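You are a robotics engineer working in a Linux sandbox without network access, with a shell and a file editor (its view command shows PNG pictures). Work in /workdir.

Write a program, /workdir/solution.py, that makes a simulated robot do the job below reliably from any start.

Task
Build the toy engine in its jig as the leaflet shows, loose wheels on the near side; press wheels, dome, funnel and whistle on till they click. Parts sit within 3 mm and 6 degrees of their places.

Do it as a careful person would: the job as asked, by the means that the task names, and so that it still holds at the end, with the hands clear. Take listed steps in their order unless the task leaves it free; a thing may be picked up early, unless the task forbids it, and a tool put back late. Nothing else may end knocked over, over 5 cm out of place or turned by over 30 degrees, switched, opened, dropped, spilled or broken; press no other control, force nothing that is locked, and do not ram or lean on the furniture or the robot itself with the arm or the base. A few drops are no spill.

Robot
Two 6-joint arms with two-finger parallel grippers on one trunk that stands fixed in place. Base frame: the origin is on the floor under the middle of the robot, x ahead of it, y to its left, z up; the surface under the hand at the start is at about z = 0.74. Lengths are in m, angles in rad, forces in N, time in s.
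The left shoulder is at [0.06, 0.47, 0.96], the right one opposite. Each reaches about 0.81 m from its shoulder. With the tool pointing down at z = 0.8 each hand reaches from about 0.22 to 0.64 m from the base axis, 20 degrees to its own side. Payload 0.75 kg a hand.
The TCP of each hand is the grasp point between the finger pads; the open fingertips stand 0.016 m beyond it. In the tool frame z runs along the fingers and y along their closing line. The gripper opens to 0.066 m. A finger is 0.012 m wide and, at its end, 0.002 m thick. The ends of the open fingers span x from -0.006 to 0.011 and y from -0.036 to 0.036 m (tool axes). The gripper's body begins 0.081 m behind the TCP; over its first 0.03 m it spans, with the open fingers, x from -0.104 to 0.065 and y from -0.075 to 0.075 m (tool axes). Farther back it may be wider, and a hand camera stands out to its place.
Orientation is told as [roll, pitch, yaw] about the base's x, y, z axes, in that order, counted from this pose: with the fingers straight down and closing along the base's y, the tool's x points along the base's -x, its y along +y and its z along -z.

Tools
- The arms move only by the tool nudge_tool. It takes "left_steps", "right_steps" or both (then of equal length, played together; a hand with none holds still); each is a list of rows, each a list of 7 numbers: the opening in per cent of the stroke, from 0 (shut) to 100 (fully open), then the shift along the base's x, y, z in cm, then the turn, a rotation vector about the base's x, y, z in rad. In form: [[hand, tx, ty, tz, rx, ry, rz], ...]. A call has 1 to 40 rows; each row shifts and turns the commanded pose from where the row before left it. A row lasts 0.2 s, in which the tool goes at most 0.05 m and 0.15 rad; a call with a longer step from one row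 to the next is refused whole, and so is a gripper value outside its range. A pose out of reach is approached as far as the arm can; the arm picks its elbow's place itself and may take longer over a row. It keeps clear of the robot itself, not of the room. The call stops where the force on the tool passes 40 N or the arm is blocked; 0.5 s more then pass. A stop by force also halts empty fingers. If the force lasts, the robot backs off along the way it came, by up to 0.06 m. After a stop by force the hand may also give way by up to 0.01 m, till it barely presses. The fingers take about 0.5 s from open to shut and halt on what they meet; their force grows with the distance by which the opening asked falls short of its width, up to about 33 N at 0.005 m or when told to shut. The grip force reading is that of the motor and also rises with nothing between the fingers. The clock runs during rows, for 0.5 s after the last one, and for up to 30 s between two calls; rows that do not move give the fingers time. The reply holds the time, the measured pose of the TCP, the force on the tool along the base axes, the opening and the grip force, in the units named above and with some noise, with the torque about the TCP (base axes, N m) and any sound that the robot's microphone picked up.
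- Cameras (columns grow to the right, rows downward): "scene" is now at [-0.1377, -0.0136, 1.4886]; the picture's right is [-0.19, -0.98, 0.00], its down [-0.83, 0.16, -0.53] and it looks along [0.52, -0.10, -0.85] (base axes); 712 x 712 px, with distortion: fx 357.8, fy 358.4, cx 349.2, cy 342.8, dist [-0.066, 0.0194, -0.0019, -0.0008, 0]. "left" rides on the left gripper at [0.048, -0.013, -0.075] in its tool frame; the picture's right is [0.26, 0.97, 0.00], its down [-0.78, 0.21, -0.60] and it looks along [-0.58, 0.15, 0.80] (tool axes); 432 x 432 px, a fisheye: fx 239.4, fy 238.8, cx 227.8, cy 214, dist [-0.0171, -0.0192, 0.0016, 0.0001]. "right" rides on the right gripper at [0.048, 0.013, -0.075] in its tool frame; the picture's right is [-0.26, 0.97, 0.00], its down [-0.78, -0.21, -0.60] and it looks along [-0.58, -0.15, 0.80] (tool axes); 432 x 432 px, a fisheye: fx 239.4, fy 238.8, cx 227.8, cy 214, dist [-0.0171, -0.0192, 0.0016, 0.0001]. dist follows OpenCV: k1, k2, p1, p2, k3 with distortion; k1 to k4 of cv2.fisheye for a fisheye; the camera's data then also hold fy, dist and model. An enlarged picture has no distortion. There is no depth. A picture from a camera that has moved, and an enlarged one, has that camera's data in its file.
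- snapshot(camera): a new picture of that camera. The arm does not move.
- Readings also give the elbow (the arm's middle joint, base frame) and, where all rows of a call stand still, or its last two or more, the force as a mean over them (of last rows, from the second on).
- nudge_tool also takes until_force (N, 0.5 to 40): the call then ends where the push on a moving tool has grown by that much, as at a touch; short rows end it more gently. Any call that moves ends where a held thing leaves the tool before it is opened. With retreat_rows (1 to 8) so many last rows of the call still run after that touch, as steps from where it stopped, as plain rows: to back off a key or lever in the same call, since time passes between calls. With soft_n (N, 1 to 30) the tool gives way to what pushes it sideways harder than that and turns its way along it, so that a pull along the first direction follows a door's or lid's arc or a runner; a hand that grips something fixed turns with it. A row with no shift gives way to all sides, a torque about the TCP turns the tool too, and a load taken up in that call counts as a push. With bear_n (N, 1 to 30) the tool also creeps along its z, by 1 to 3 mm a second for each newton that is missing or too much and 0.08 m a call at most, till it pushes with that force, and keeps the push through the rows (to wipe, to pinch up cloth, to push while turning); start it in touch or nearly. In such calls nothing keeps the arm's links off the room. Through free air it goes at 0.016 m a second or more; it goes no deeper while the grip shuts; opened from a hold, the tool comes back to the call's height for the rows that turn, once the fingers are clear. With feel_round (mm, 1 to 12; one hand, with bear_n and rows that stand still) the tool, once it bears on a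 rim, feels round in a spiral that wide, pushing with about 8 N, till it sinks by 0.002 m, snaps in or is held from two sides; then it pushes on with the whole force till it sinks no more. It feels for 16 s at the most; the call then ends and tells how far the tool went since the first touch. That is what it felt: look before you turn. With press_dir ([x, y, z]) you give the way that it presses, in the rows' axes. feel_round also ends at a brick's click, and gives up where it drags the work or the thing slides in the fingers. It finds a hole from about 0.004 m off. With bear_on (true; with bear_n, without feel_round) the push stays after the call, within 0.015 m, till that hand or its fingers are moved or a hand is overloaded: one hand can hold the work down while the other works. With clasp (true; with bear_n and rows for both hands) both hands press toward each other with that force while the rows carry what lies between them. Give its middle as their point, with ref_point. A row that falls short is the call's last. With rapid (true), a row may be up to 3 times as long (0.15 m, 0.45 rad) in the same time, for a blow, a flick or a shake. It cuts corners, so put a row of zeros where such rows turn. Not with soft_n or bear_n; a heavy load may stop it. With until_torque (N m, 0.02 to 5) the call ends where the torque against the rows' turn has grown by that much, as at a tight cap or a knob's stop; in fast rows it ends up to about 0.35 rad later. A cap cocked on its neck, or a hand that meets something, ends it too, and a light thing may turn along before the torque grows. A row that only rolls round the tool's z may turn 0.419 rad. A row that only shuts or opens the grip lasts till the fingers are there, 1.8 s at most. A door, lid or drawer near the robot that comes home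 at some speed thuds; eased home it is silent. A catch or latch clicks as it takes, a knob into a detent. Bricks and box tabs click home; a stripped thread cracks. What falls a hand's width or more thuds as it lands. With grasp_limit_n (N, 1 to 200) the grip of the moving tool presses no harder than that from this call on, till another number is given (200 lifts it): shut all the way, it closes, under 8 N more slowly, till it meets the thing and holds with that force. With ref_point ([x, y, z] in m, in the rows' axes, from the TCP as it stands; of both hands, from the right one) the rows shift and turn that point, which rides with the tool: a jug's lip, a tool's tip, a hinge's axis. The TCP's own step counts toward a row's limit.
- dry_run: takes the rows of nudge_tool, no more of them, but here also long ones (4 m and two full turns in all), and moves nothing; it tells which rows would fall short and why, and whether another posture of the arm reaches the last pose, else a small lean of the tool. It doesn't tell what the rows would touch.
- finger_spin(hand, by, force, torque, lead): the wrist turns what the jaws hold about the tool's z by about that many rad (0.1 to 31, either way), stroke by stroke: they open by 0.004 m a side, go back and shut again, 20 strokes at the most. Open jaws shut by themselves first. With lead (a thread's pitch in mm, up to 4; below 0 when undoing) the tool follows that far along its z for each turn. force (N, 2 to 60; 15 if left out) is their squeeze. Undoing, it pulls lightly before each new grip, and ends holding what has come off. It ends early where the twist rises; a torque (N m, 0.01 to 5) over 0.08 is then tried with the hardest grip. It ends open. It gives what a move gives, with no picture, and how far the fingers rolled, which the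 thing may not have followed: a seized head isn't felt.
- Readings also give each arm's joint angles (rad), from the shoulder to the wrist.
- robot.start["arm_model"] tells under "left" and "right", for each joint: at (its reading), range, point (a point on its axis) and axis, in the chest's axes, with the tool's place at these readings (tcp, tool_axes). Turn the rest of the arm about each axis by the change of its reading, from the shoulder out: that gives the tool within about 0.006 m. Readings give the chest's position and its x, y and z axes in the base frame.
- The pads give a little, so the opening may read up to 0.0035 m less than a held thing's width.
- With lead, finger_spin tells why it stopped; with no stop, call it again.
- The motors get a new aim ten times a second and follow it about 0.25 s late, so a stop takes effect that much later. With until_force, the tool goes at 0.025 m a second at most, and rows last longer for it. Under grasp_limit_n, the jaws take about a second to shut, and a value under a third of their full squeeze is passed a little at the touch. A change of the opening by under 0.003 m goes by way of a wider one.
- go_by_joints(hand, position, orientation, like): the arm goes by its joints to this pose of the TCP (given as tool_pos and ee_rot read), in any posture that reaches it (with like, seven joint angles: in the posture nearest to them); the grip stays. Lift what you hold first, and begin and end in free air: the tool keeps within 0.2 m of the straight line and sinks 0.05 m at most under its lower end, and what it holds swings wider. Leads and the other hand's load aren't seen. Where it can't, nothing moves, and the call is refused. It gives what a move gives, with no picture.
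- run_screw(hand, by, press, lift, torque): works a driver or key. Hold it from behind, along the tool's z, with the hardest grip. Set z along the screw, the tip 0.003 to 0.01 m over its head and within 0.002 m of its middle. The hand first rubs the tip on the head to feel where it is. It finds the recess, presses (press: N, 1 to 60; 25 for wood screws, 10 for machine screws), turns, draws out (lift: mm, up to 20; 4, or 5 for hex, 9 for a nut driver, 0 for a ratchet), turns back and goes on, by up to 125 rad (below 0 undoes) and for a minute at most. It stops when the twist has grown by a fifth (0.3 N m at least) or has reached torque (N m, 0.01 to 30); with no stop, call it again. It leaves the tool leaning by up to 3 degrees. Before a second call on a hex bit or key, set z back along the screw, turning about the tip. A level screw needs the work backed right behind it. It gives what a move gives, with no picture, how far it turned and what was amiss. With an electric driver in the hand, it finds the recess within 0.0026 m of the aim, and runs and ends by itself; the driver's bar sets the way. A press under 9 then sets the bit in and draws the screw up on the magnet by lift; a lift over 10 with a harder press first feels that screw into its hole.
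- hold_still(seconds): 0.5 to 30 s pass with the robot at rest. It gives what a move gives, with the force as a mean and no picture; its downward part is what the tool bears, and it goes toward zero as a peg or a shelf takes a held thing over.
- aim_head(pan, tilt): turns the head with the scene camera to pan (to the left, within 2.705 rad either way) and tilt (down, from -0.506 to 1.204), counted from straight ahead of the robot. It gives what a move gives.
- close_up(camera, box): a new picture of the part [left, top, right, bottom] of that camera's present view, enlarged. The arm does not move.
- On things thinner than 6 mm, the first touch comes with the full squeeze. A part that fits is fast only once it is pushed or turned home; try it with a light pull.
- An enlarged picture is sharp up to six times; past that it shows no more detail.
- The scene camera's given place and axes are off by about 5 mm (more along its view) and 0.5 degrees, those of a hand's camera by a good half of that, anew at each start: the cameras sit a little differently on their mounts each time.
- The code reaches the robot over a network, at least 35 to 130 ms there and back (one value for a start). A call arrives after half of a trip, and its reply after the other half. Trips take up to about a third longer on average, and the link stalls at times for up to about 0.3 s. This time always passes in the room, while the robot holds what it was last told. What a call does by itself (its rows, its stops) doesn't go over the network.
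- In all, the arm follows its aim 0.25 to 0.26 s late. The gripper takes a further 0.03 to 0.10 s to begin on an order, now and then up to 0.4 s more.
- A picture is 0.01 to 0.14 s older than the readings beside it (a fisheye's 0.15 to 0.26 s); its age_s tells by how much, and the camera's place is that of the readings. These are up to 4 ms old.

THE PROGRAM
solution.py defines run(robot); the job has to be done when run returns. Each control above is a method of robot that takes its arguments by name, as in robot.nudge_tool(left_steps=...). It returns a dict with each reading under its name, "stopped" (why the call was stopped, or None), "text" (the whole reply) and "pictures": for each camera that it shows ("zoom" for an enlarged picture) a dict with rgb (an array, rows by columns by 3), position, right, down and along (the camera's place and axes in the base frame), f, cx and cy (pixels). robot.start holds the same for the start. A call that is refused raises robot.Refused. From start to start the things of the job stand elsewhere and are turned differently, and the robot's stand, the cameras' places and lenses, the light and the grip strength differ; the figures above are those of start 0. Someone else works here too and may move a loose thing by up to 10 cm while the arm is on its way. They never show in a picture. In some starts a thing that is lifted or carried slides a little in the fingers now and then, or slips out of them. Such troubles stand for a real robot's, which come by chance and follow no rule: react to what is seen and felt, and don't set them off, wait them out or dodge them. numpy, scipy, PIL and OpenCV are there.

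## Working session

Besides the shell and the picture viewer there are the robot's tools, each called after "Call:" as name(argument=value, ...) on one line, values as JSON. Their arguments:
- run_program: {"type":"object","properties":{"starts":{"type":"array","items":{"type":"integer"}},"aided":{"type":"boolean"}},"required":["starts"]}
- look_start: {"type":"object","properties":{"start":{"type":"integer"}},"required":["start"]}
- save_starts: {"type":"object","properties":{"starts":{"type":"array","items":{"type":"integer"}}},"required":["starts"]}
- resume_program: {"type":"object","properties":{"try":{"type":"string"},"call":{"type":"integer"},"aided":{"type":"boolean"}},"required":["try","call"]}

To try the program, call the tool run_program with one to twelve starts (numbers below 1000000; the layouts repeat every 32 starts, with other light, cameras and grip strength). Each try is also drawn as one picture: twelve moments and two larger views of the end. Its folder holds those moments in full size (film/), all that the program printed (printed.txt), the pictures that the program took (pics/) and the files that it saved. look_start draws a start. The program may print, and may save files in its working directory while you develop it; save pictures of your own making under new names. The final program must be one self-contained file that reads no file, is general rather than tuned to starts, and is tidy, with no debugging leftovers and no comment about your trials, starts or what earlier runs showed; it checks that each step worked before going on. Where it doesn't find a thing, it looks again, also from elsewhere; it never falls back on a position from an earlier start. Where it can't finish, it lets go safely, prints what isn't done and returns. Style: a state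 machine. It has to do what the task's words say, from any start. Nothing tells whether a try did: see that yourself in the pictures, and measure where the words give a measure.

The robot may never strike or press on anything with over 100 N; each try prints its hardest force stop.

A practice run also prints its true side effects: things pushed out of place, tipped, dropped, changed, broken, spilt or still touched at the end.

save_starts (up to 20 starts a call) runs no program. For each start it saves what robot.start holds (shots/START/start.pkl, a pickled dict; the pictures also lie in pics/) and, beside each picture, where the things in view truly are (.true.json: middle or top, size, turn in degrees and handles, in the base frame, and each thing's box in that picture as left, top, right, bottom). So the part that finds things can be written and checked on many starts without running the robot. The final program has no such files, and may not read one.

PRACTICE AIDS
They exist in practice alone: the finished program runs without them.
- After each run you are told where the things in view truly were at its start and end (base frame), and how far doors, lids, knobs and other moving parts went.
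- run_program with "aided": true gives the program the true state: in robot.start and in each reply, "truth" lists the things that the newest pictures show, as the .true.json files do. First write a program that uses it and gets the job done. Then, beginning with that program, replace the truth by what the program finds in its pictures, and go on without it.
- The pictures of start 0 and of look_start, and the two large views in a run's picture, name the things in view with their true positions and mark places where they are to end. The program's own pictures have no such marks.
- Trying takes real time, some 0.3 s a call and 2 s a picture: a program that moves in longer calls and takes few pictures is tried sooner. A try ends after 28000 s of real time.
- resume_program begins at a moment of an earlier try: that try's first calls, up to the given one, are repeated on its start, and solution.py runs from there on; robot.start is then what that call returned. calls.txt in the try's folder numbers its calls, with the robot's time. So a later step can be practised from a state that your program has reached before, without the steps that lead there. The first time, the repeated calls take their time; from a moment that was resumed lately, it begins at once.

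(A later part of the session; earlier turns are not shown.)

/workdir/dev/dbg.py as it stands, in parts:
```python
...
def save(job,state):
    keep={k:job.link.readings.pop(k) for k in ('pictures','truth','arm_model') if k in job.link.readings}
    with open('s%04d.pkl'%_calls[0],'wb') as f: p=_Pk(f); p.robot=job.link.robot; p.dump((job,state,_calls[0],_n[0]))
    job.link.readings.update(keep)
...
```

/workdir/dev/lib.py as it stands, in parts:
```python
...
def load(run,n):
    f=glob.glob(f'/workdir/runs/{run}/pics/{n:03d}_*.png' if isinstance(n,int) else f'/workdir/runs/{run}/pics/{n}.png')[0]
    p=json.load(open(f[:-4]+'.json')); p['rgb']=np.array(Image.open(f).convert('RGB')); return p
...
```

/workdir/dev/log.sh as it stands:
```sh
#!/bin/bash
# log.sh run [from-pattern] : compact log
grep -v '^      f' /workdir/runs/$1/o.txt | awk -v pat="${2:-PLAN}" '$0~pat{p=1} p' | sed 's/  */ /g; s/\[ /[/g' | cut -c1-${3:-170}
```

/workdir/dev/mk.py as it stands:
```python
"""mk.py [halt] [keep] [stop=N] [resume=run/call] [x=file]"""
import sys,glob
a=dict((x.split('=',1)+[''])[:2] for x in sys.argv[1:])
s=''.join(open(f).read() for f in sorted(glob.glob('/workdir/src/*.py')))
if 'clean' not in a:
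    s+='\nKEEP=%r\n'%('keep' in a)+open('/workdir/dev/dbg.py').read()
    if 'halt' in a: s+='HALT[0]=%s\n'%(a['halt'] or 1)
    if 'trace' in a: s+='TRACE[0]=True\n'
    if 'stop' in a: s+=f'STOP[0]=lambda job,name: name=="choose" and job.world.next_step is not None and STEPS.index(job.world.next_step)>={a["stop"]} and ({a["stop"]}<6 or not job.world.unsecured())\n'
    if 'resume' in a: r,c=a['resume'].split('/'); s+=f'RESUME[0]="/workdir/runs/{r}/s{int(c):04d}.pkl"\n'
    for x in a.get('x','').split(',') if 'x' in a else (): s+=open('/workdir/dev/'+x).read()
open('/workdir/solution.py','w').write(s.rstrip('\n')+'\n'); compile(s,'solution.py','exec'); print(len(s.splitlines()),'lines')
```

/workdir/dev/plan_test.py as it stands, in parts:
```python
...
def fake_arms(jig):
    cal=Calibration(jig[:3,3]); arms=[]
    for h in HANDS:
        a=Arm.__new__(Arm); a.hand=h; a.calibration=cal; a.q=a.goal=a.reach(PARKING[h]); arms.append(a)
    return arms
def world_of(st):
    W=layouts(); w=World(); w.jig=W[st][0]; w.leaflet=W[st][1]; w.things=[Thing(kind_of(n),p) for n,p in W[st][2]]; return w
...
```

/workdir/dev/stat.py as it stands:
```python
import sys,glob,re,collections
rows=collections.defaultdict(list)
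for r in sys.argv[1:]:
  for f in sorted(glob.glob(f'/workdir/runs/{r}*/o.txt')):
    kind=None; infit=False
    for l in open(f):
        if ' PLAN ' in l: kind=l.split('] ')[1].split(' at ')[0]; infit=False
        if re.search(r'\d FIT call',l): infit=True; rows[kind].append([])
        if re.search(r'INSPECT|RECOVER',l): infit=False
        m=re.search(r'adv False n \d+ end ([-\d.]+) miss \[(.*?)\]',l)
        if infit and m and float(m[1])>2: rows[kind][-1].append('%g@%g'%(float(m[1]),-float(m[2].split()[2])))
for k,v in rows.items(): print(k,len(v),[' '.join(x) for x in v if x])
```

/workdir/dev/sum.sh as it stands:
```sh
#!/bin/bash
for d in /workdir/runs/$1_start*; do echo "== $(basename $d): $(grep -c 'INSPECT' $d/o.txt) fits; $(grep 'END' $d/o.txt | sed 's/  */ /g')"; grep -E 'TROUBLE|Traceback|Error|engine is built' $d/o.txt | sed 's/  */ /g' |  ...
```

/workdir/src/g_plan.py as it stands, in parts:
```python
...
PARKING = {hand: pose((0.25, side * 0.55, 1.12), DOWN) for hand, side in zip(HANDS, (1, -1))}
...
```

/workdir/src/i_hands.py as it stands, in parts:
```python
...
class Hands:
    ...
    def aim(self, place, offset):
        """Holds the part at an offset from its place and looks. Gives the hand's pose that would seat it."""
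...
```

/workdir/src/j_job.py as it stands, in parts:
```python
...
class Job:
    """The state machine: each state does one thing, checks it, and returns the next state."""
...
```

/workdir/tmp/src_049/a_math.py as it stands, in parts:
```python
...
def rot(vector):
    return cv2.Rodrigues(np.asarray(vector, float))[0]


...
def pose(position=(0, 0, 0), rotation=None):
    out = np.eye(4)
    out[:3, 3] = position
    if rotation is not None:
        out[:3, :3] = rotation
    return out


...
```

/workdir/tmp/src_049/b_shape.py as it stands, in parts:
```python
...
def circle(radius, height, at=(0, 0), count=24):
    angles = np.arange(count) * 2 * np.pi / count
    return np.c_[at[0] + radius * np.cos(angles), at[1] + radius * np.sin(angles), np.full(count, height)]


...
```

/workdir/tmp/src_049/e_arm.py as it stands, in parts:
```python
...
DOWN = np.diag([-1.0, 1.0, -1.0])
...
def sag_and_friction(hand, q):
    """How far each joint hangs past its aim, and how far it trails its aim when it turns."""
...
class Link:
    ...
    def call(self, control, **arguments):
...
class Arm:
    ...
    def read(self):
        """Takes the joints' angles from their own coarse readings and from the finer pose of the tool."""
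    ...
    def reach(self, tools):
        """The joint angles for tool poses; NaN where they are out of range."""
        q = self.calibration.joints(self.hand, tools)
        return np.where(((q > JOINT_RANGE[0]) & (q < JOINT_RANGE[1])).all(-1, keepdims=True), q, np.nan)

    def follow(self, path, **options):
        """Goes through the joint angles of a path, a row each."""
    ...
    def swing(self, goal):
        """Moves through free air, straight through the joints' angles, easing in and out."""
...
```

```bash
cd /workdir; cat tmp/load.txt | awk 'NR%6==1' | cut -c1-80; cat tmp/reach.txt; dev/sum.sh 050 | grep ==; python3 dev/stat.py 050
```

```text
 03:51:53 up  5:44,  0 users,  load average: 0.01, 0.06, 0.17
 03:57:53 up  5:50,  0 users,  load average: 2.79, 2.98, 1.52
 04:03:53 up  5:56,  0 users,  load average: 1.13, 1.89, 1.53
 04:09:53 up  6:02,  0 users,  load average: 1.53, 1.51, 1.45
 04:15:54 up  6:08,  0 users,  load average: 1.65, 1.46, 1.43
 04:21:54 up  6:14,  0 users,  load average: 0.72, 0.85, 1.15
 04:27:54 up  6:20,  0 users,  load average: 0.14, 0.41, 0.85
1 wheel [118.  76.] yaw -2 cost inf
    left grip 0 square room 1.1 [-42.  -0.  -0.] az -52 q [-0.51  1.19  0.75 -0.51  0.56  0.74]
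    left grip 0 askew room 7.3 [-41.  -0. -21.] az -55 q [-0.49  1.17  0.79 -0.65  0.55  0.37]
1 buffer beam [57. 51.] yaw -0 cost inf
    left grip 2 askew room -3.5 [-45.  16. -11.] az -85 q [-0.44  1.17  0.83 -0.91  0.91  1.27]
3 buffer beam [75. -1.] yaw 83 cost inf
6 buffer beam [74. -9.] yaw -3 cost inf
    right grip 2 square room -0.9 [-50.  -0.   0.] az 87 q [ 0.51  1.13  0.94  1.05  0.85 -1.66]
    right grip 2 askew room 3.3 [-54.  -5.  12.] az 92 q [ 0.48  1.19  0.87  1.13  0.95 -1.51]
    right grip 3 square room -1.3 [45. -0.  0.] az 87 q [0.52 1.13 0.92 0.93 0.85 1.58]
    right grip 3 askew room -0.2 [25. 23. 13.] az 85 q [0.59 1.19 0.65 0.43 1.03 1.58]
10 boiler [168.  -7.] yaw 114 cost inf
    right grip 0 askew room 8.9 [-35. -23. -24.] az 60 q [ 0.46  1.16  0.77  0.62  0.68 -1.63]
    right grip 3 askew room 9.0 [-46. -24. -24.] az 68 q [ 0.47  1.19  0.8   0.96  0.66 -1.9 ]
    right grip 4 askew room 9.2 [-19. -25. -24.] az 40 q [ 0.48  1.19  0.63  0.16  0.81 -1.23]
10 buffer beam [138.  97.] yaw 148 cost inf
    left grip 0 square room -1.2 [46. -0. -0.] az -32 q [-0.73  1.19  0.8   0.32  0.38  2.72]
    left grip 0 askew room 8.5 [-47. -20.   6.] az -46 q [-0.66  1.18  0.81 -0.33  0.34  0.55]
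    right grip 2 square room 4.2 [-42.  -0.  -0.] az 58 q [ 0.62  1.17  0.79  0.5   0.55 -0.73]
    right grip 2 askew room 11.0 [-42.  -8.   9.] az 60 q [ 0.61  1.17  0.8   0.58  0.55 -0.6 ]
    right grip 3 square room -1.5 [38. -0.  0.] az 58 q [0.62 1.19 0.72 0.39 0.65 2.51]
    right grip 3 askew room -1.0 [44. 11.  3.] az 65 q [0.58 1.18 0.79 0.71 0.6  2.02]
12 dome [73. 31.] yaw 2 cost inf
    left grip 0 askew room 1.2 [25.  0. 19.] az -76 q [-0.62  1.16  0.73 -0.45  0.88 -2.9 ]
14 wheel [104.  52.] yaw -0 cost inf
    right grip 0 square room 8.0 [-32.   0.  -0.] az 69 q [ 0.56  1.16  0.73  0.45  0.83 -0.88]
    right grip 0 askew room 9.5 [-16.  -0.  23.] az 64 q [0.58 1.18 0.64 0.31 0.91 0.31]
== 050_start0: 19 fits; 1962 END calls 1477 views 196 real 2287 cpu 125
== 050_start10: 12 fits; 1666 END calls 1205 views 208 real 1815 cpu 134
== 050_start12: 8 fits; 1179 END calls 816 views 154 real 1299 cpu 129
== 050_start14: 5 fits;  761 END calls 532 views 120 real 924 cpu 129
== 050_start15: 21 fits; 2086 END calls 1548 views 227 real 2313 cpu 139
== 050_start37: 19 fits; 1905 END calls 1523 views 205 real 2346 cpu 134
== 050_start43: 19 fits; 1809 END calls 1471 views 200 real 2143 cpu 139
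== 050_start6: 20 fits; 1944 END calls 1493 views 220 real 2329 cpu 141
== 050_start7: 19 fits; 1968 END calls 1563 views 212 real 2264 cpu 126
== 050_start8: 6 fits;  979 END calls 645 views 162 real 1276 cpu 272
axle 35 ['6@10.8 42@50.7 6@11.3 6@11.8']
wheel 30 []
keeper 30 ['14@20.8 14@20.8 14@14.6', '14@21 14@20.4', '14@19.2', '14@21.4', '14@19.6 14@15.8', '14@19.4 14@19.1 14@19.3 14@18.9 14@18.9 14@19.4', '14@19.5 14@19 14@17.1 14@17.5', '14@17.4', '14@19.6', '14@16.2 14@16.5 14@15.9 14@15.9 14@15.8 14@15.6', '14@17.1 14@16.2 14@16.5']
buffer beam 14 ['15@20.5', '15@20.4 15@20.3']
footplate 8 ['91@96.1', '91@93.8']
boiler 6 ['49.2@53.4 24.6@25.4']
smokebox 6 ['3@23.2 3@22 3@21.9']
cab 6 ['81@87.3', '81@82.7']
roof 6 []
dome 6 []
funnel 6 []
whistle 6 ['3@4.1']
```

```bash
cd /workdir && dev/log.sh 050_start14 'PLAN.*wheel at \+0' | awk '/TROUBLE/{print; exit} 1' | tail -24 | cut -c1-150; echo; dev/log.sh 050_start8 'PLAN.*wheel at \+0' | awk '/TROUBLE/{print; exit} 1' | tail -22 | cut -c1-150; grep -E 'PLAN|TROUBLE|survey' runs/050_start8/o.txt | sed 's/  */ /g' | cut -c1-170
```

```text
 8 survey missing ['buffer beam'] fallen []
 212 PLAN s98 [the axle at +52 mm] axle at [255. 260.] left lean 45>45 w 8.0 cost 1.0+1.2 FIT 24s
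 277 PLAN s144 [the axle at +0 mm] axle at [407. 188.] left lean 45>45 w 8.0 cost 1.0+1.2 FIT 1s
 336 PLAN s196 [the axle at -52 mm] axle at [546. 353.] left lean 54>39 w 8.0 cost 1.4+1.1 FIT 1s
 495 PLAN s361 [the wheel at +0 mm] wheel at [366. 280.] left lean 36>54 w 44.0 cost 0.6+2.0 FIT 0s
 554 TROUBLE the wheel at +0 mm does not show in its place
 564 survey missing [] fallen []
 564 PLAN s425 [the wheel at +0 mm] wheel at [585. 262.] left lean 36>54 w 44.0 cost 0.7+2.0 FIT 1s
 633 PLAN s487 [the wheel at +52 mm] wheel at [379. -53.] right lean 36>55 w 44.0 cost 1.2+2.6 FIT 1s
 696 TROUBLE the wheel at +52 mm does not show in its place
 705 survey missing [] fallen [('wheel', array([376., -8., 762.])), ('wheel', array([399., -57., 762.]))]
 705 PLAN s545 [the wheel at +0 mm] wheel at [376. -8.] right lean 0>0 w 44.0 cost 0.4+0.0 to [ 617. -423.] 1s
 736 PLAN s550 [the wheel at +0 mm] wheel at [571. 0.] left lean 36>55 w 44.0 cost 1.2+2.6 FIT 2s
 788 TROUBLE the axle at +0 mm does not show through the wheel
 819 survey missing [] fallen [('axle', array([455., -54., 778.])), ('axle', array([462., -32., 771.])), ('axle', array([462., -40., 770.])), ('wheel', array([399., -57.,
 819 PLAN s610 [the axle at +52 mm] wheel at [399. -57.] right lean 46>54 w 44.0 cost 3.0+1.5 to [ 594. -429.] 1s
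 846 TROUBLE there is no way to fit the axle at +52 mm
 885 survey missing [] fallen [('wheel', array([479., -2., 762.])), ('axle', array([473., -81., 754.])), ('axle', array([455., -54., 778.]))]
 885 PLAN s625 [the axle at +52 mm] axle at [418. -59.] right lean 36>54 w 8.0 cost 2.3+1.7 FIT 10s
 926 TROUBLE the axle is not where it was
 940 survey missing [] fallen [('wheel', array([479., -2., 762.])), ('axle', array([473., -81., 754.])), ('axle', array([455., -54., 778.]))]
 940 PLAN s640 [the axle at +52 mm] axle at [418. -59.] right lean 36>54 w 8.0 cost 2.4+1.7 FIT 9s
 979 TROUBLE the axle is not where it wasawk: warning: escape sequence `\+' treated as plain `+'
awk: warning: escape sequence `\+' treated as plain `+'
```

```bash
cd /workdir && dev/log.sh 050_start8 'PLAN s361' | awk '/TROUBLE/{print; exit} 1' | tail -22 | cut -c1-150; dev/log.sh 050_start8 'PLAN s487' | awk '/TROUBLE/{print; exit} 1' | tail -18 | cut -c1-150;  echo; dev/log.sh 050_start14 'PLAN.*the wheel at' | awk '/TROUBLE/{print; exit} 1' | tail -18 | cut -c1-150; dev/log.sh 050_start8 'PLAN s196' | awk '/PLAN s361/{exit} 1' | grep -E 'adv|RELEASE|AX|axle' | tail -22 | cut -c1-150
```

```text
 516 settle n 6 [0.7 0.1 0.8 -7.6 -11.6 6.3]
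 517 gap 0.0 -> 40.9
 519 FIT call 378 real 596
 530 engine v60 0.89/230 [-0.1 0.7 0. ]
 530 held v60 0.98 n 45 True [-0.1 -0.2 -0.9 0. 1.3 -0.7] gap 40.9
 530 axle v61 0.77/446 True tip [-32.6 2.3 32.1] tilt -2.1
 534 settle n 2 [1.3 -1. 0.8 -5.2 -0.4 11.5]
 536 bore v63 0.79/110 True tip in wheel [0.5 -1. -11.2] in jig [-32.3 2.1 32.5]
 538 bore v65 0.82/165 True tip in wheel [-0.7 -0.4 -6.8] in jig [-32.1 2.1 32.6]
 540 bore v67 0.78/196 True tip in wheel [-2. 0.4 -3. ] in jig [-32.3 2.3 32.7]
 542 bore v69 0.86/218 True tip in wheel [-1.6 1.5 -2.5] in jig [-32.6 2.2 32.8]
 545 bore v71 0.86/180 True tip in wheel [-0.3 -0.3 -3. ] in jig [-32.1 2.3 32.6]
 546 AX #407 32/4/101 31/2/95 28/0/89 ['fit', 'thread']
 547 AX #408 32/4/101 33/1/93 28/0/89 ['fit', 'thread']
 548 AX #409 32/4/101 36/1/93 28/0/89 ['fit', 'thread']
 548 AX #410 32/4/101 37/1/92 28/0/88 ['fit', 'thread']
 552 gap 66.0 -> 66.1
 553 INSPECT call 413 real 648
 553 TRUE the wheel at +0 mm [(array([-32., 4., -27.]), 180, -173.0)]
 554 engine v72 0.92/296 [-0. 0.6 0.2]
 554 locate wheel v72 0.21/52 False [0. 0. 0. 0. 0. 0.]
 554 TROUBLE the wheel at +0 mm does not show in its place
 675 engine v104 0.74/309 [-0.9 0.1 0.3]
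 675 held v104 0.97 n 43 True [0.5 0.1 -0.1 1.6 2. 0.6] gap 42.4
 675 axle v105 0.49/426 True tip [-33.1 52.8 33.4] tilt -0.1
 679 settle n 2 [0. -0.2 0.2 0.5 6. -4.6]
 680 bore v107 0.58/167 True tip in wheel [-2.6 -0.4 -9.7] in jig [-32.5 52.6 31.3]
 682 bore v109 0.56/111 True tip in wheel [0.3 1.1 -5.3] in jig [-32.2 52.5 31.3]
 685 bore v111 0.60/160 True tip in wheel [-1.4 0.1 -3.1] in jig [-32.1 52.5 31.3]
 687 bore v113 0.49/146 True tip in wheel [0.1 -0. -2.5] in jig [-31.7 52.4 31.4]
 690 AX #528 33/4/101 41/4/68 28/1/88 ['fit', 'thread']
 690 AX #529 34/4/100 41/4/67 28/1/88 ['fit', 'thread']
 692 AX #531 34/4/101 41/4/67 28/1/88 ['thread', 'let_go', 'bear']
 694 AX #532 34/4/100 41/4/67 28/1/88 ['thread', 'let_go', 'set_gap']
 694 gap 50.6 -> 50.7
 695 INSPECT call 533 real 829
 695 TRUE the wheel at +52 mm [(array([-26., -3., -22.]), 16, 142.0)]
 696 engine v114 0.80/315 [-0.3 0. 0.2]
 696 locate wheel v114 0.16/54 False [0. 0. 0. 0. 0. 0.]
 696 TROUBLE the wheel at +52 mm does not show in its place

 388 axle v48 0.74/337 True tip [-32.7 1.6 37.5] tilt 5.5
 391 settle n 1 [-0.6 -0.3 0.2 3.6 -0.6 0.4]
 392 bore v50 0.64/121 True tip in wheel [-0.1 -0.5 -9.2] in jig [-32.4 1.7 37.9]
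 394 bore v52 0.63/155 True tip in wheel [-0. 0.4 -6.3] in jig [-32.2 1.7 37.9]
 397 bore v54 0.64/171 True tip in wheel [0.2 0.8 -2.7] in jig [-32.1 1.9 38. ]
 400 bore v56 0.66/135 True tip in wheel [0.8 -0.4 -3. ] in jig [-32. 1.7 37.6]
 402 bore v58 0.58/204 True tip in wheel [-0.5 0.8 -1.7] in jig [-32.1 1.7 37.9]
 404 bore v60 0.56/145 True tip in wheel [0.2 -0.7 -2.2] in jig [-32. 1.6 37.5]
 406 AX #272 80/2/85 84/1/85 79/1/87 ['fit', 'thread']
 407 AX #273 80/2/85 86/1/85 79/1/87 ['fit', 'thread']
 408 AX #274 80/2/85 88/1/86 79/1/87 ['fit', 'thread']
 409 AX #275 80/2/85 - 79/1/87 ['fit', 'thread']
 412 gap 60.9 -> 60.7
 413 INSPECT call 278 real 491
 413 TRUE the wheel at +0 mm [(array([-38., 5., -27.]), 180, -58.0)]
 414 engine v61 0.86/316 [-0.2 0.8 0.2]
 414 locate wheel v61 0.05/44 False [0. 0. 0. 0. 0. 0.]
 414 TROUBLE the wheel at +0 mm does not show in its place
 480 AX #342 32/4/101 29/2/93 33/15/90 ['fit', 'lower', 'settle']
 480 AX #343 32/4/101 29/2/93 32/12/90 ['fit', 'lower', 'settle']
 481 AX #344 32/4/101 29/2/93 33/11/90 ['fit', 'lower', 'advance']
 482 AX #345 32/4/101 29/2/93 33/10/90 ['fit', 'lower', 'advance']
 483 AX #346 32/4/101 29/2/93 32/8/90 ['fit', 'lower', 'advance']
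 484 AX #347 32/4/101 29/2/94 32/4/90 ['fit', 'lower', 'advance']
 484 adv True n 4 end 6.0 miss [0.1 -1.7 -4.9 -0.1 0.2 -0.6] lag [0.1 1.9 0.3]
 484 AX #348 32/4/101 30/2/93 33/4/90 ['fit', 'lower', 'advance']
 485 AX #349 32/4/101 30/2/93 33/2/90 ['fit', 'lower', 'advance']
 485 adv True n 2 end 3.0 miss [-0.9 -0.3 -2.7 7.2 2.7 1.8] lag [1.1 0.6 1.6]
 486 AX #350 32/4/101 30/2/93 31/1/87 ['rest_axle', 'rest_axle', 'glide']
 487 AX #351 32/4/101 30/2/93 31/1/88 ['rest_axle', 'rest_axle', 'advance']
 488 AX #352 32/4/101 30/2/93 30/1/88 ['rest_axle', 'rest_axle', 'advance']
 488 AX #353 32/4/101 30/2/93 29/1/87 ['rest_axle', 'rest_axle', 'advance']
 489 AX #354 32/4/101 30/2/93 29/0/88 ['rest_axle', 'rest_axle', 'advance']
 489 adv True n 4 end 0.4 miss [-0.2 0.2 -0.8 -1.7 4.1 -0.3] lag [2.6 -1.1 3.1]
 490 AX #355 32/4/101 29/1/93 28/0/89 ['rest_axle', 'rest_axle', 'advance']
 491 AX #356 32/4/101 29/1/94 28/0/89 ['rest_axle', 'rest_axle', 'advance']
 492 adv False n 3 end -2.5 miss [0.3 -1.8 -0.4 -0.1 4.9 -3.6] lag [5.7 1.4 1.8]
 492 RELEASE l 8 [-0.3 2.6 1.4] lag [-5.8 -1.4 -1.9] 32/4/101 29/1/94 28/0/89
 494 TRUE the axle at -52 mm [(array([-5., 5., 0.]), 89, 88.0)]
 495 axle v57 0.80/104 True tip [-34.2 -50.6 34. ] tilt 1.6
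```

```bash
cd /workdir && cat > dev/x4.py <<'E'
def run(robot):
    job=Job(robot); _J[0]=job; log=[]; rnd=np.random.default_rng(1)
    for a in job.arms: a.swing(a.reach(PARKING[a.hand]))
    for a,side in zip(job.arms,(1,-1)):
        for k,(p,R) in enumerate((((0.42,0.0,0.97),rot(Z*-side*0.5)@rot(-Y*0.9)@DOWN),((0.45,side*0.15,0.95),rot(Z*-side*1.2)@rot(-Y*0.3)@DOWN))):
            a.swing(a.reach(pose(p,R))); q0=a.goal.copy()
            for i in range(60):
                size=(0.0015,0.003,0.008)[i//20]
                g=a.goal+rnd.normal(0,size,6)*(1,1,1,2,2,2)+0.1*(q0-a.goal)
                a.follow([g],soft_n=30); log.append((a.hand,k,a.goal.copy(),a.sides.copy(),a.aim.copy(),a.q.copy(),0))
                if i%10==9:
                    job.link.call('hold_still',seconds=1.0); a.read(); log.append((a.hand,k,a.goal.copy(),a.sides.copy(),a.aim.copy(),a.q.copy(),1))
        a.swing(a.reach(PARKING[a.hand]))
    pickle.dump(log,open('log.pkl','wb'))
E
python3 dev/mk.py x=x4.py; python3 - <<'E'
exec(open('/workdir/dev/plan_test.py').read().split("if __name__")[0])
w=world_of(8); arms=fake_arms(w.jig)
for a,side in zip(arms,(1,-1)):
    for p,R in (((0.42,0.0,0.97),rot(Z*-side*0.5)@rot(-Y*0.9)@DOWN),((0.45,side*0.15,0.95),rot(Z*-side*1.2)@rot(-Y*0.3)@DOWN)): print(a.reach(pose(p,R)))
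E
```

```text
2567 lines
[-1.06  0.42  1.55  0.92  0.55 -1.21]
[-0.62  0.37  1.46 -0.19  1.06  0.65]
[ 1.06  0.42  1.55 -0.92  0.55  1.21]
[ 0.62  0.37  1.46  0.19  1.06 -0.65]
```

Call:
run_program(starts=[8,14,4], aided=true)

```text
start 8: the program ran to its end; ended at 271 s after 272 calls; force stops 0; side effects: none; picture: runs/051_start8/film.png
truly, at the start (base frame, m): wheeled axle middle [0.541, 0.361, 0.773], turned 130.0 degrees; walnut keeper middle [0.523, 0.16, 0.749], turned 174.0 degrees; wheeled axle middle [0.402, 0.193, 0.773], turned 144.0 degrees; walnut keeper middle [0.232, 0.18, 0.749], turned 56.0 degrees; wheeled axle middle [0.249, 0.266, 0.773], turned -94.0 degrees; walnut keeper middle [0.347, 0.094, 0.749], turned 30.0 degrees; yellow buffer beam middle [0.578, 0.09, 0.75], turned -24.0 degrees; walnut footplate middle [0.311, -0.09, 0.745], turned -103.0 degrees; green boiler middle [0.554, -0.256, 0.762], turned -102.0 degrees; black smokebox middle [0.492, -0.514, 0.762], turned 109.0 degrees; blue cab middle [0.316, -0.393, 0.773], turned 43.0 degrees; white cab roof middle [0.361, -0.278, 0.745], turned 152.0 degrees; loose red wheel middle [0.567, 0.005, 0.746], turned -154.0 degrees; loose red wheel middle [0.581, 0.269, 0.746], turned -10.0 degrees; loose red wheel middle [0.361, 0.287, 0.746], turned -33.0 degrees; yellow dome middle [0.439, -0.254, 0.752], turned 57.0 degrees
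truly, at the end (base frame, m): wheeled axle middle [0.541, 0.361, 0.773], turned 130.0 degrees; walnut keeper middle [0.523, 0.16, 0.749], turned 174.0 degrees; wheeled axle middle [0.402, 0.193, 0.773], turned 144.0 degrees; walnut keeper middle [0.232, 0.18, 0.749], turned 56.0 degrees; wheeled axle middle [0.249, 0.266, 0.773], turned -94.0 degrees; walnut keeper middle [0.347, 0.094, 0.749], turned 30.0 degrees; yellow buffer beam middle [0.578, 0.09, 0.75], turned -24.0 degrees; walnut footplate middle [0.311, -0.09, 0.745], turned -103.0 degrees; green boiler middle [0.554, -0.256, 0.762], turned -102.0 degrees; black smokebox middle [0.492, -0.514, 0.762], turned 109.0 degrees; blue cab middle [0.316, -0.393, 0.773], turned 43.0 degrees; white cab roof middle [0.361, -0.278, 0.745], turned 152.0 degrees; loose red wheel middle [0.567, 0.005, 0.746], turned -154.0 degrees; loose red wheel middle [0.581, 0.269, 0.746], turned -10.0 degrees; loose red wheel middle [0.361, 0.287, 0.746], turned -33.0 degrees; yellow dome middle [0.439, -0.254, 0.752], turned 57.0 degrees

start 14: the program ran to its end; ended at 281 s after 272 calls; force stops 0; side effects: none; picture: runs/051_start14/film.png
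truly, at the start (base frame, m): wheeled axle middle [0.656, 0.237, 0.773], turned 55.0 degrees; walnut keeper middle [0.503, 0.092, 0.749], turned 39.0 degrees; wheeled axle middle [0.31, 0.258, 0.773], turned -109.0 degrees; walnut keeper middle [0.287, 0.071, 0.749], turned -120.0 degrees; wheeled axle middle [0.568, 0.226, 0.773], turned -128.0 degrees; walnut keeper middle [0.389, 0.005, 0.749], turned -29.0 degrees; yellow buffer beam middle [0.324, 0.175, 0.75], turned -150.0 degrees; yellow buffer beam middle [0.556, -0.162, 0.75], turned 6.0 degrees; walnut footplate middle [0.351, -0.226, 0.745], turned 141.0 degrees; green boiler middle [0.58, -0.304, 0.762], turned 128.0 degrees; black smokebox middle [0.484, -0.466, 0.762], turned -126.0 degrees; blue cab middle [0.357, -0.539, 0.773], turned -62.0 degrees; white cab roof middle [0.264, -0.411, 0.745], turned 127.0 degrees; loose red wheel middle [0.584, -0.048, 0.746], turned 68.0 degrees; loose red wheel middle [0.411, 0.136, 0.746], turned -142.0 degrees; loose red wheel middle [0.435, 0.257, 0.746], turned -177.0 degrees
truly, at the end (base frame, m): wheeled axle middle [0.656, 0.237, 0.773], turned 55.0 degrees; walnut keeper middle [0.503, 0.092, 0.749], turned 39.0 degrees; wheeled axle middle [0.31, 0.258, 0.773], turned -109.0 degrees; walnut keeper middle [0.287, 0.071, 0.749], turned -120.0 degrees; wheeled axle middle [0.568, 0.226, 0.773], turned -128.0 degrees; walnut keeper middle [0.389, 0.005, 0.749], turned -29.0 degrees; yellow buffer beam middle [0.324, 0.175, 0.75], turned -150.0 degrees; yellow buffer beam middle [0.556, -0.162, 0.75], turned 6.0 degrees; walnut footplate middle [0.351, -0.226, 0.745], turned 141.0 degrees; green boiler middle [0.58, -0.304, 0.762], turned 128.0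 degrees; black smokebox middle [0.484, -0.466, 0.762], turned -126.0 degrees; blue cab middle [0.357, -0.539, 0.773], turned -62.0 degrees; white cab roof middle [0.264, -0.411, 0.745], turned 127.0 degrees; loose red wheel middle [0.584, -0.048, 0.746], turned 68.0 degrees; loose red wheel middle [0.411, 0.136, 0.746], turned -142.0 degrees; loose red wheel middle [0.435, 0.257, 0.746], turned -177.0 degrees

start 4: the program ran to its end; ended at 267 s after 272 calls; force stops 0; side effects: none; picture: runs/051_start4/film.png
truly, at the start (base frame, m): wheeled axle middle [0.247, 0.157, 0.773], turned 136.0 degrees; walnut keeper middle [0.268, -0.26, 0.749], turned 47.0 degrees; wheeled axle middle [0.458, 0.253, 0.773], turned -13.0 degrees; walnut keeper middle [0.398, 0.063, 0.749], turned -20.0 degrees; wheeled axle middle [0.42, 0.345, 0.773], turned 151.0 degrees; walnut keeper middle [0.548, -0.02, 0.749], turned -146.0 degrees; yellow buffer beam middle [0.236, 0.067, 0.75], turned -17.0 degrees; yellow buffer beam middle [0.594, -0.122, 0.75], turned 84.0 degrees; walnut footplate middle [0.324, -0.086, 0.745], turned -95.0 degrees; green boiler middle [0.668, -0.414, 0.762], turned -119.0 degrees; black smokebox middle [0.242, -0.592, 0.762], turned 157.0 degrees; blue cab middle [0.583, -0.182, 0.773], turned -75.0 degrees; white cab roof middle [0.489, -0.497, 0.745], turned 30.0 degrees; loose red wheel middle [0.506, 0.12, 0.746], turned 81.0 degrees; loose red wheel middle [0.333, 0.111, 0.746], turned -104.0 degrees; loose red wheel middle [0.578, 0.094, 0.746], turned -13.0 degrees
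truly, at the end (base frame, m): wheeled axle middle [0.247, 0.157, 0.773], turned 136.0 degrees; walnut keeper middle [0.268, -0.26, 0.749], turned 47.0 degrees; wheeled axle middle [0.458, 0.253, 0.773], turned -13.0 degrees; walnut keeper middle [0.398, 0.063, 0.749], turned -20.0 degrees; wheeled axle middle [0.42, 0.345, 0.773], turned 151.0 degrees; walnut keeper middle [0.548, -0.02, 0.749], turned -146.0 degrees; yellow buffer beam middle [0.236, 0.067, 0.75], turned -17.0 degrees; yellow buffer beam middle [0.594, -0.122, 0.75], turned 84.0 degrees; walnut footplate middle [0.324, -0.086, 0.745], turned -95.0 degrees; green boiler middle [0.668, -0.414, 0.762], turned -119.0 degrees; black smokebox middle [0.242, -0.592, 0.762], turned 157.0 degrees; blue cab middle [0.583, -0.182, 0.773], turned -75.0 degrees; white cab roof middle [0.489, -0.497, 0.745], turned 30.0 degrees; loose red wheel middle [0.506, 0.12, 0.746], turned 81.0 degrees; loose red wheel middle [0.333, 0.111, 0.746], turned -104.0 degrees; loose red wheel middle [0.578, 0.094, 0.746], turned -13.0 degrees
```

```bash
cd /workdir && cat > tmp/t.py <<'E'
exec(open('/workdir/dev/lib.py').read())
import matplotlib; matplotlib.use('Agg'); import matplotlib.pyplot as plt
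E
python3 tmp/t.py 2>&1 | tail -1; cat > tmp/t.py <<'E'
exec(open('/workdir/dev/lib.py').read())
im=np.full((900,1440,3),255,np.uint8)
log=pickle.load(open('/workdir/runs/051_start8/log.pkl','rb'))
for row,(hand,k) in enumerate((('left',0),('right',0),('left',1))):
    L=[l for l in log if l[0]==hand and l[1]==k]
    aim=np.array([l[4]+sag_and_friction(hand,l[2])[0] for l in L]); q=np.array([l[5] for l in L]); sides=np.array([l[3] for l in L]); goal=np.array([l[2] for l in L])
    for j in range(6):
        x0,y0=j*240+120,row*300+150; r=(aim-q)[:,j]*1e3; r=r-(r.max()+r.min())/2; dq=np.diff(q[:,j])*1e3
        cv2.line(im,(x0-115,y0),(x0+115,y0),(200,200,200)); cv2.line(im,(x0,y0-140),(x0,y0+140),(200,200,200))
        f=sag_and_friction(hand,goal[0])[1][j]*1e3
        for s in (1,-1): cv2.line(im,(x0-115,int(y0-s*f*14)),(x0+115,int(y0-s*f*14)),(0,200,0))
        for i in range(1,len(L)):
            rev=sides[i,j]!=sides[i-1,j]
            cv2.circle(im,(int(x0+np.clip(dq[i-1]*8,-115,115)),int(y0-r[i]*14)),3,(0,0,0) if L[i][6] else (255,0,0) if rev else (0,0,255),-1)
Image.fromarray(im).save('/workdir/tmp/m.png')
E
python3 tmp/t.py
```

```text
ModuleNotFoundError: No module named 'matplotlib'
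```

View /workdir/tmp/m.png

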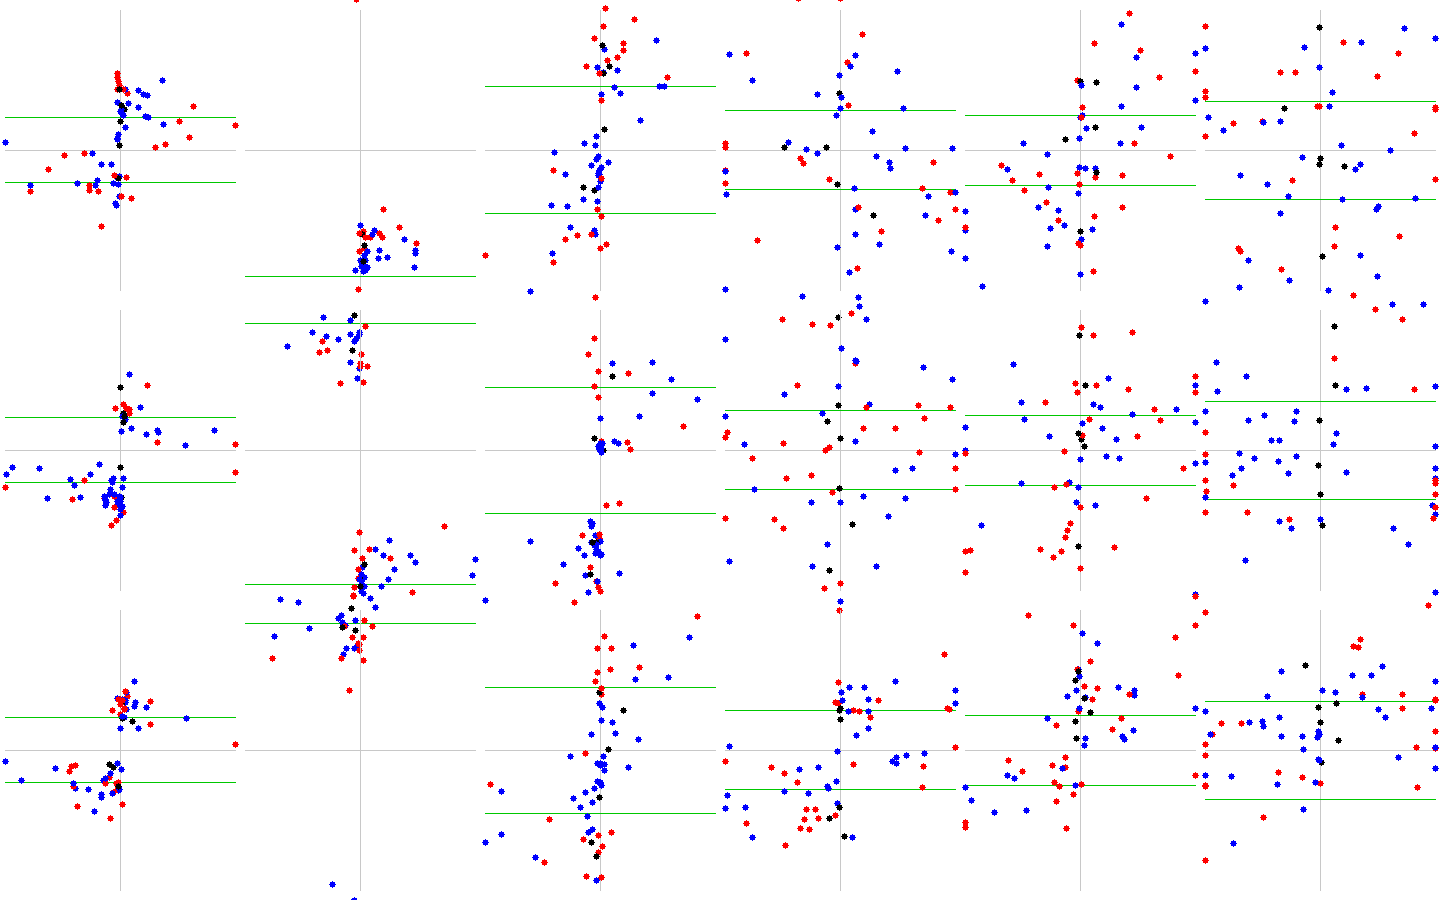

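```bash
cd /workdir && cat > tmp/t.py <<'E'
exec(open('/workdir/dev/lib.py').read())
im=np.full((900,1440,3),255,np.uint8)
log=pickle.load(open(sys.argv[1],'rb'))
hand,k=sys.argv[2],int(sys.argv[3])
L=[l for l in log if l[0]==hand and l[1]==k][:44]
aim=np.array([l[4]+sag_and_friction(hand,l[2])[0] for l in L]); q=np.array([l[5] for l in L]); goal=np.array([l[2] for l in L])
for j in range(6):
    x0,y0=j%2*720+10,j//2*300+150; m=aim[:,j].mean(); s=130/np.abs(aim[:,j]-m).max()
    for v,c in ((aim[:,j]-m,(255,0,0)),(q[:,j]-q[:,j].mean(),(0,0,255)),(goal[:,j]-m,(0,180,0))):
        pts=np.c_[x0+np.arange(len(v))*16,y0-v*s].astype(np.int32); cv2.polylines(im,[pts],False,c,1,cv2.LINE_AA)
        for p in pts: cv2.circle(im,tuple(map(int,p)),2,c,-1)
    cv2.putText(im,'j%d +-%.0f mrad'%(j,130/s*1e3),(x0,y0-130),0,.5,(0,0,0))
Image.fromarray(im).save('/workdir/tmp/m.png')
E
cp tmp/t.py dev/series.py; python3 tmp/t.py runs/051_start8/log.pkl left 0; grep -n 'soft_n' dev/*.py | head -12 | cut -c1-170
```

```text
dev/e17.py:3:    hold=m['hold']; base=pose(-X*.035+Z*.01)@m['seat']@hold; a.glide(base); log=[]; rnd=np.random.default_rng(0); o=dict(soft_n=30); pt=np.array([0,0,.012])
dev/e18.py:6:    for name,rows,opt in (('zero',[z],{}),('tiny',[R(.001)],{}),('small',[R(.05),R(-.05)],{}),('rot',[R(r=.001)],{}),('outback',ob,{}),('outback+still',ob+[z
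dev/sk.py:161:        a.follow([a.goal+a.correction(a.miss(at(goal),pt),pt,tol(.6,.2,.2,.005))],soft_n=30)
dev/sk.py:165:        a.follow([a.goal+a.correction(a.miss(goal,pt),pt,tol(.6,.2,.2,.005))],soft_n=30); H.link.call('snapshot',camera='left'); P(' deep',mm(a.miss(end,pt)
dev/sk.py:201:    return a.follow(np.linspace(a.goal,goal,rows+1)[1:],soft_n=30)
dev/x4.py:10:                a.follow([g],soft_n=30); log.append((a.hand,k,a.goal.copy(),a.sides.copy(),a.aim.copy(),a.q.copy(),0))
```

View /workdir/tmp/m.png

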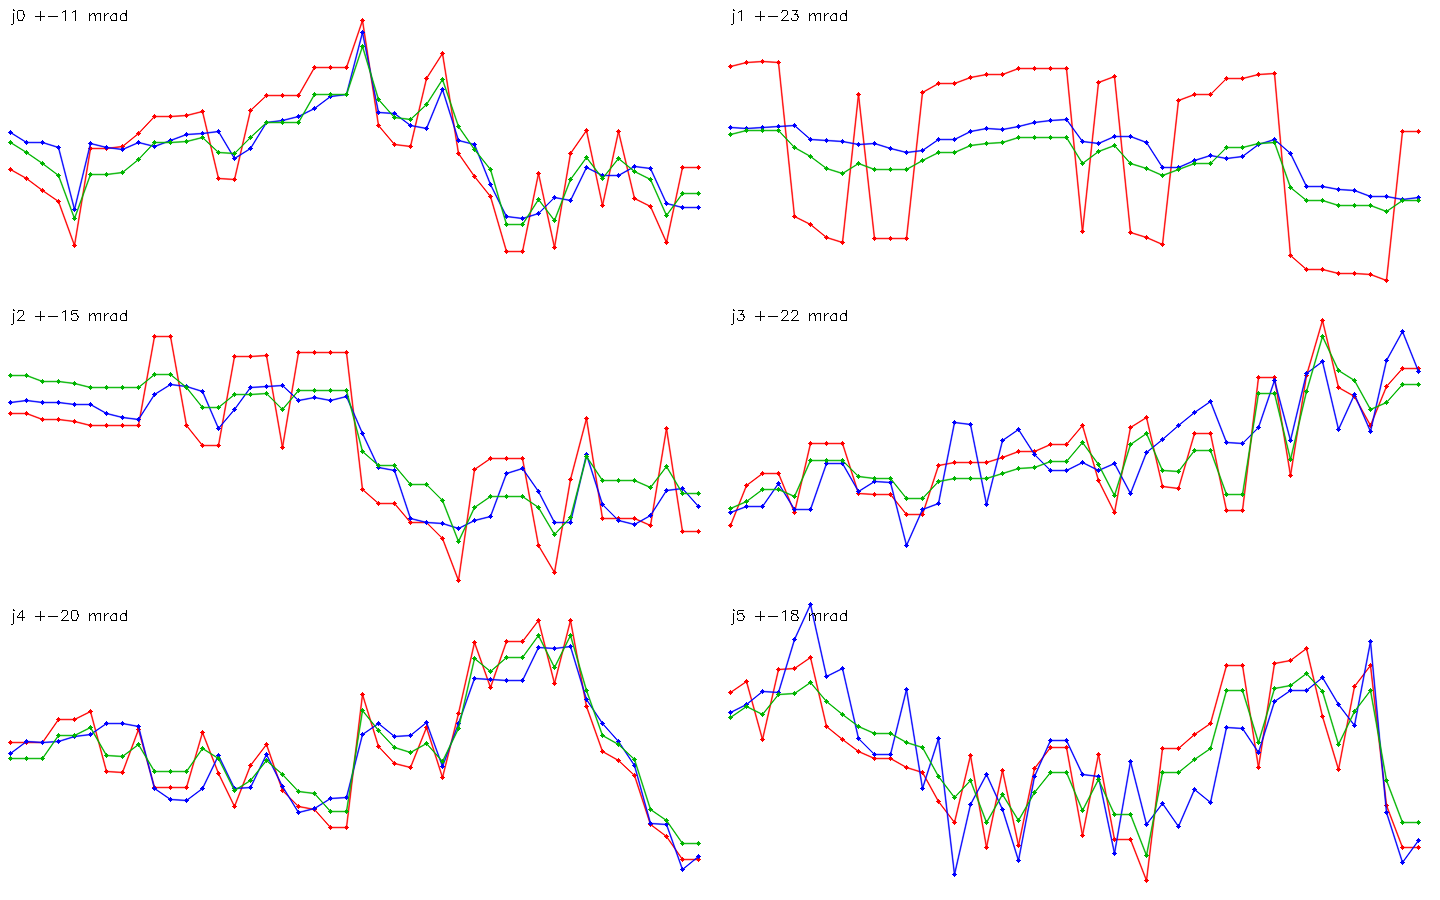

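```bash
cd /workdir; ls; wc -l src/*.py; ls runs | tail -30
```

```text
dev
pics
runs
shots
solution.py
src
start0
tmp
    90 src/a_math.py
   160 src/b_shape.py
   190 src/c_parts.py
   285 src/d_vision.py
   320 src/e_arm.py
   209 src/f_world.py
   448 src/g_plan.py
   208 src/h_eyes.py
   402 src/i_hands.py
   133 src/j_job.py
  2445 total
046_start5
046_start9
047_start0
047_start11
047_start13
047_start15
047_start2
047_start4
047_start5
047_start9
048_start1
049_start11
049_start13
049_start2
049_start4
049_start5
049_start9
050_start0
050_start10
050_start12
050_start14
050_start15
050_start37
050_start43
050_start6
050_start7
050_start8
051_start14
051_start4
051_start8
```

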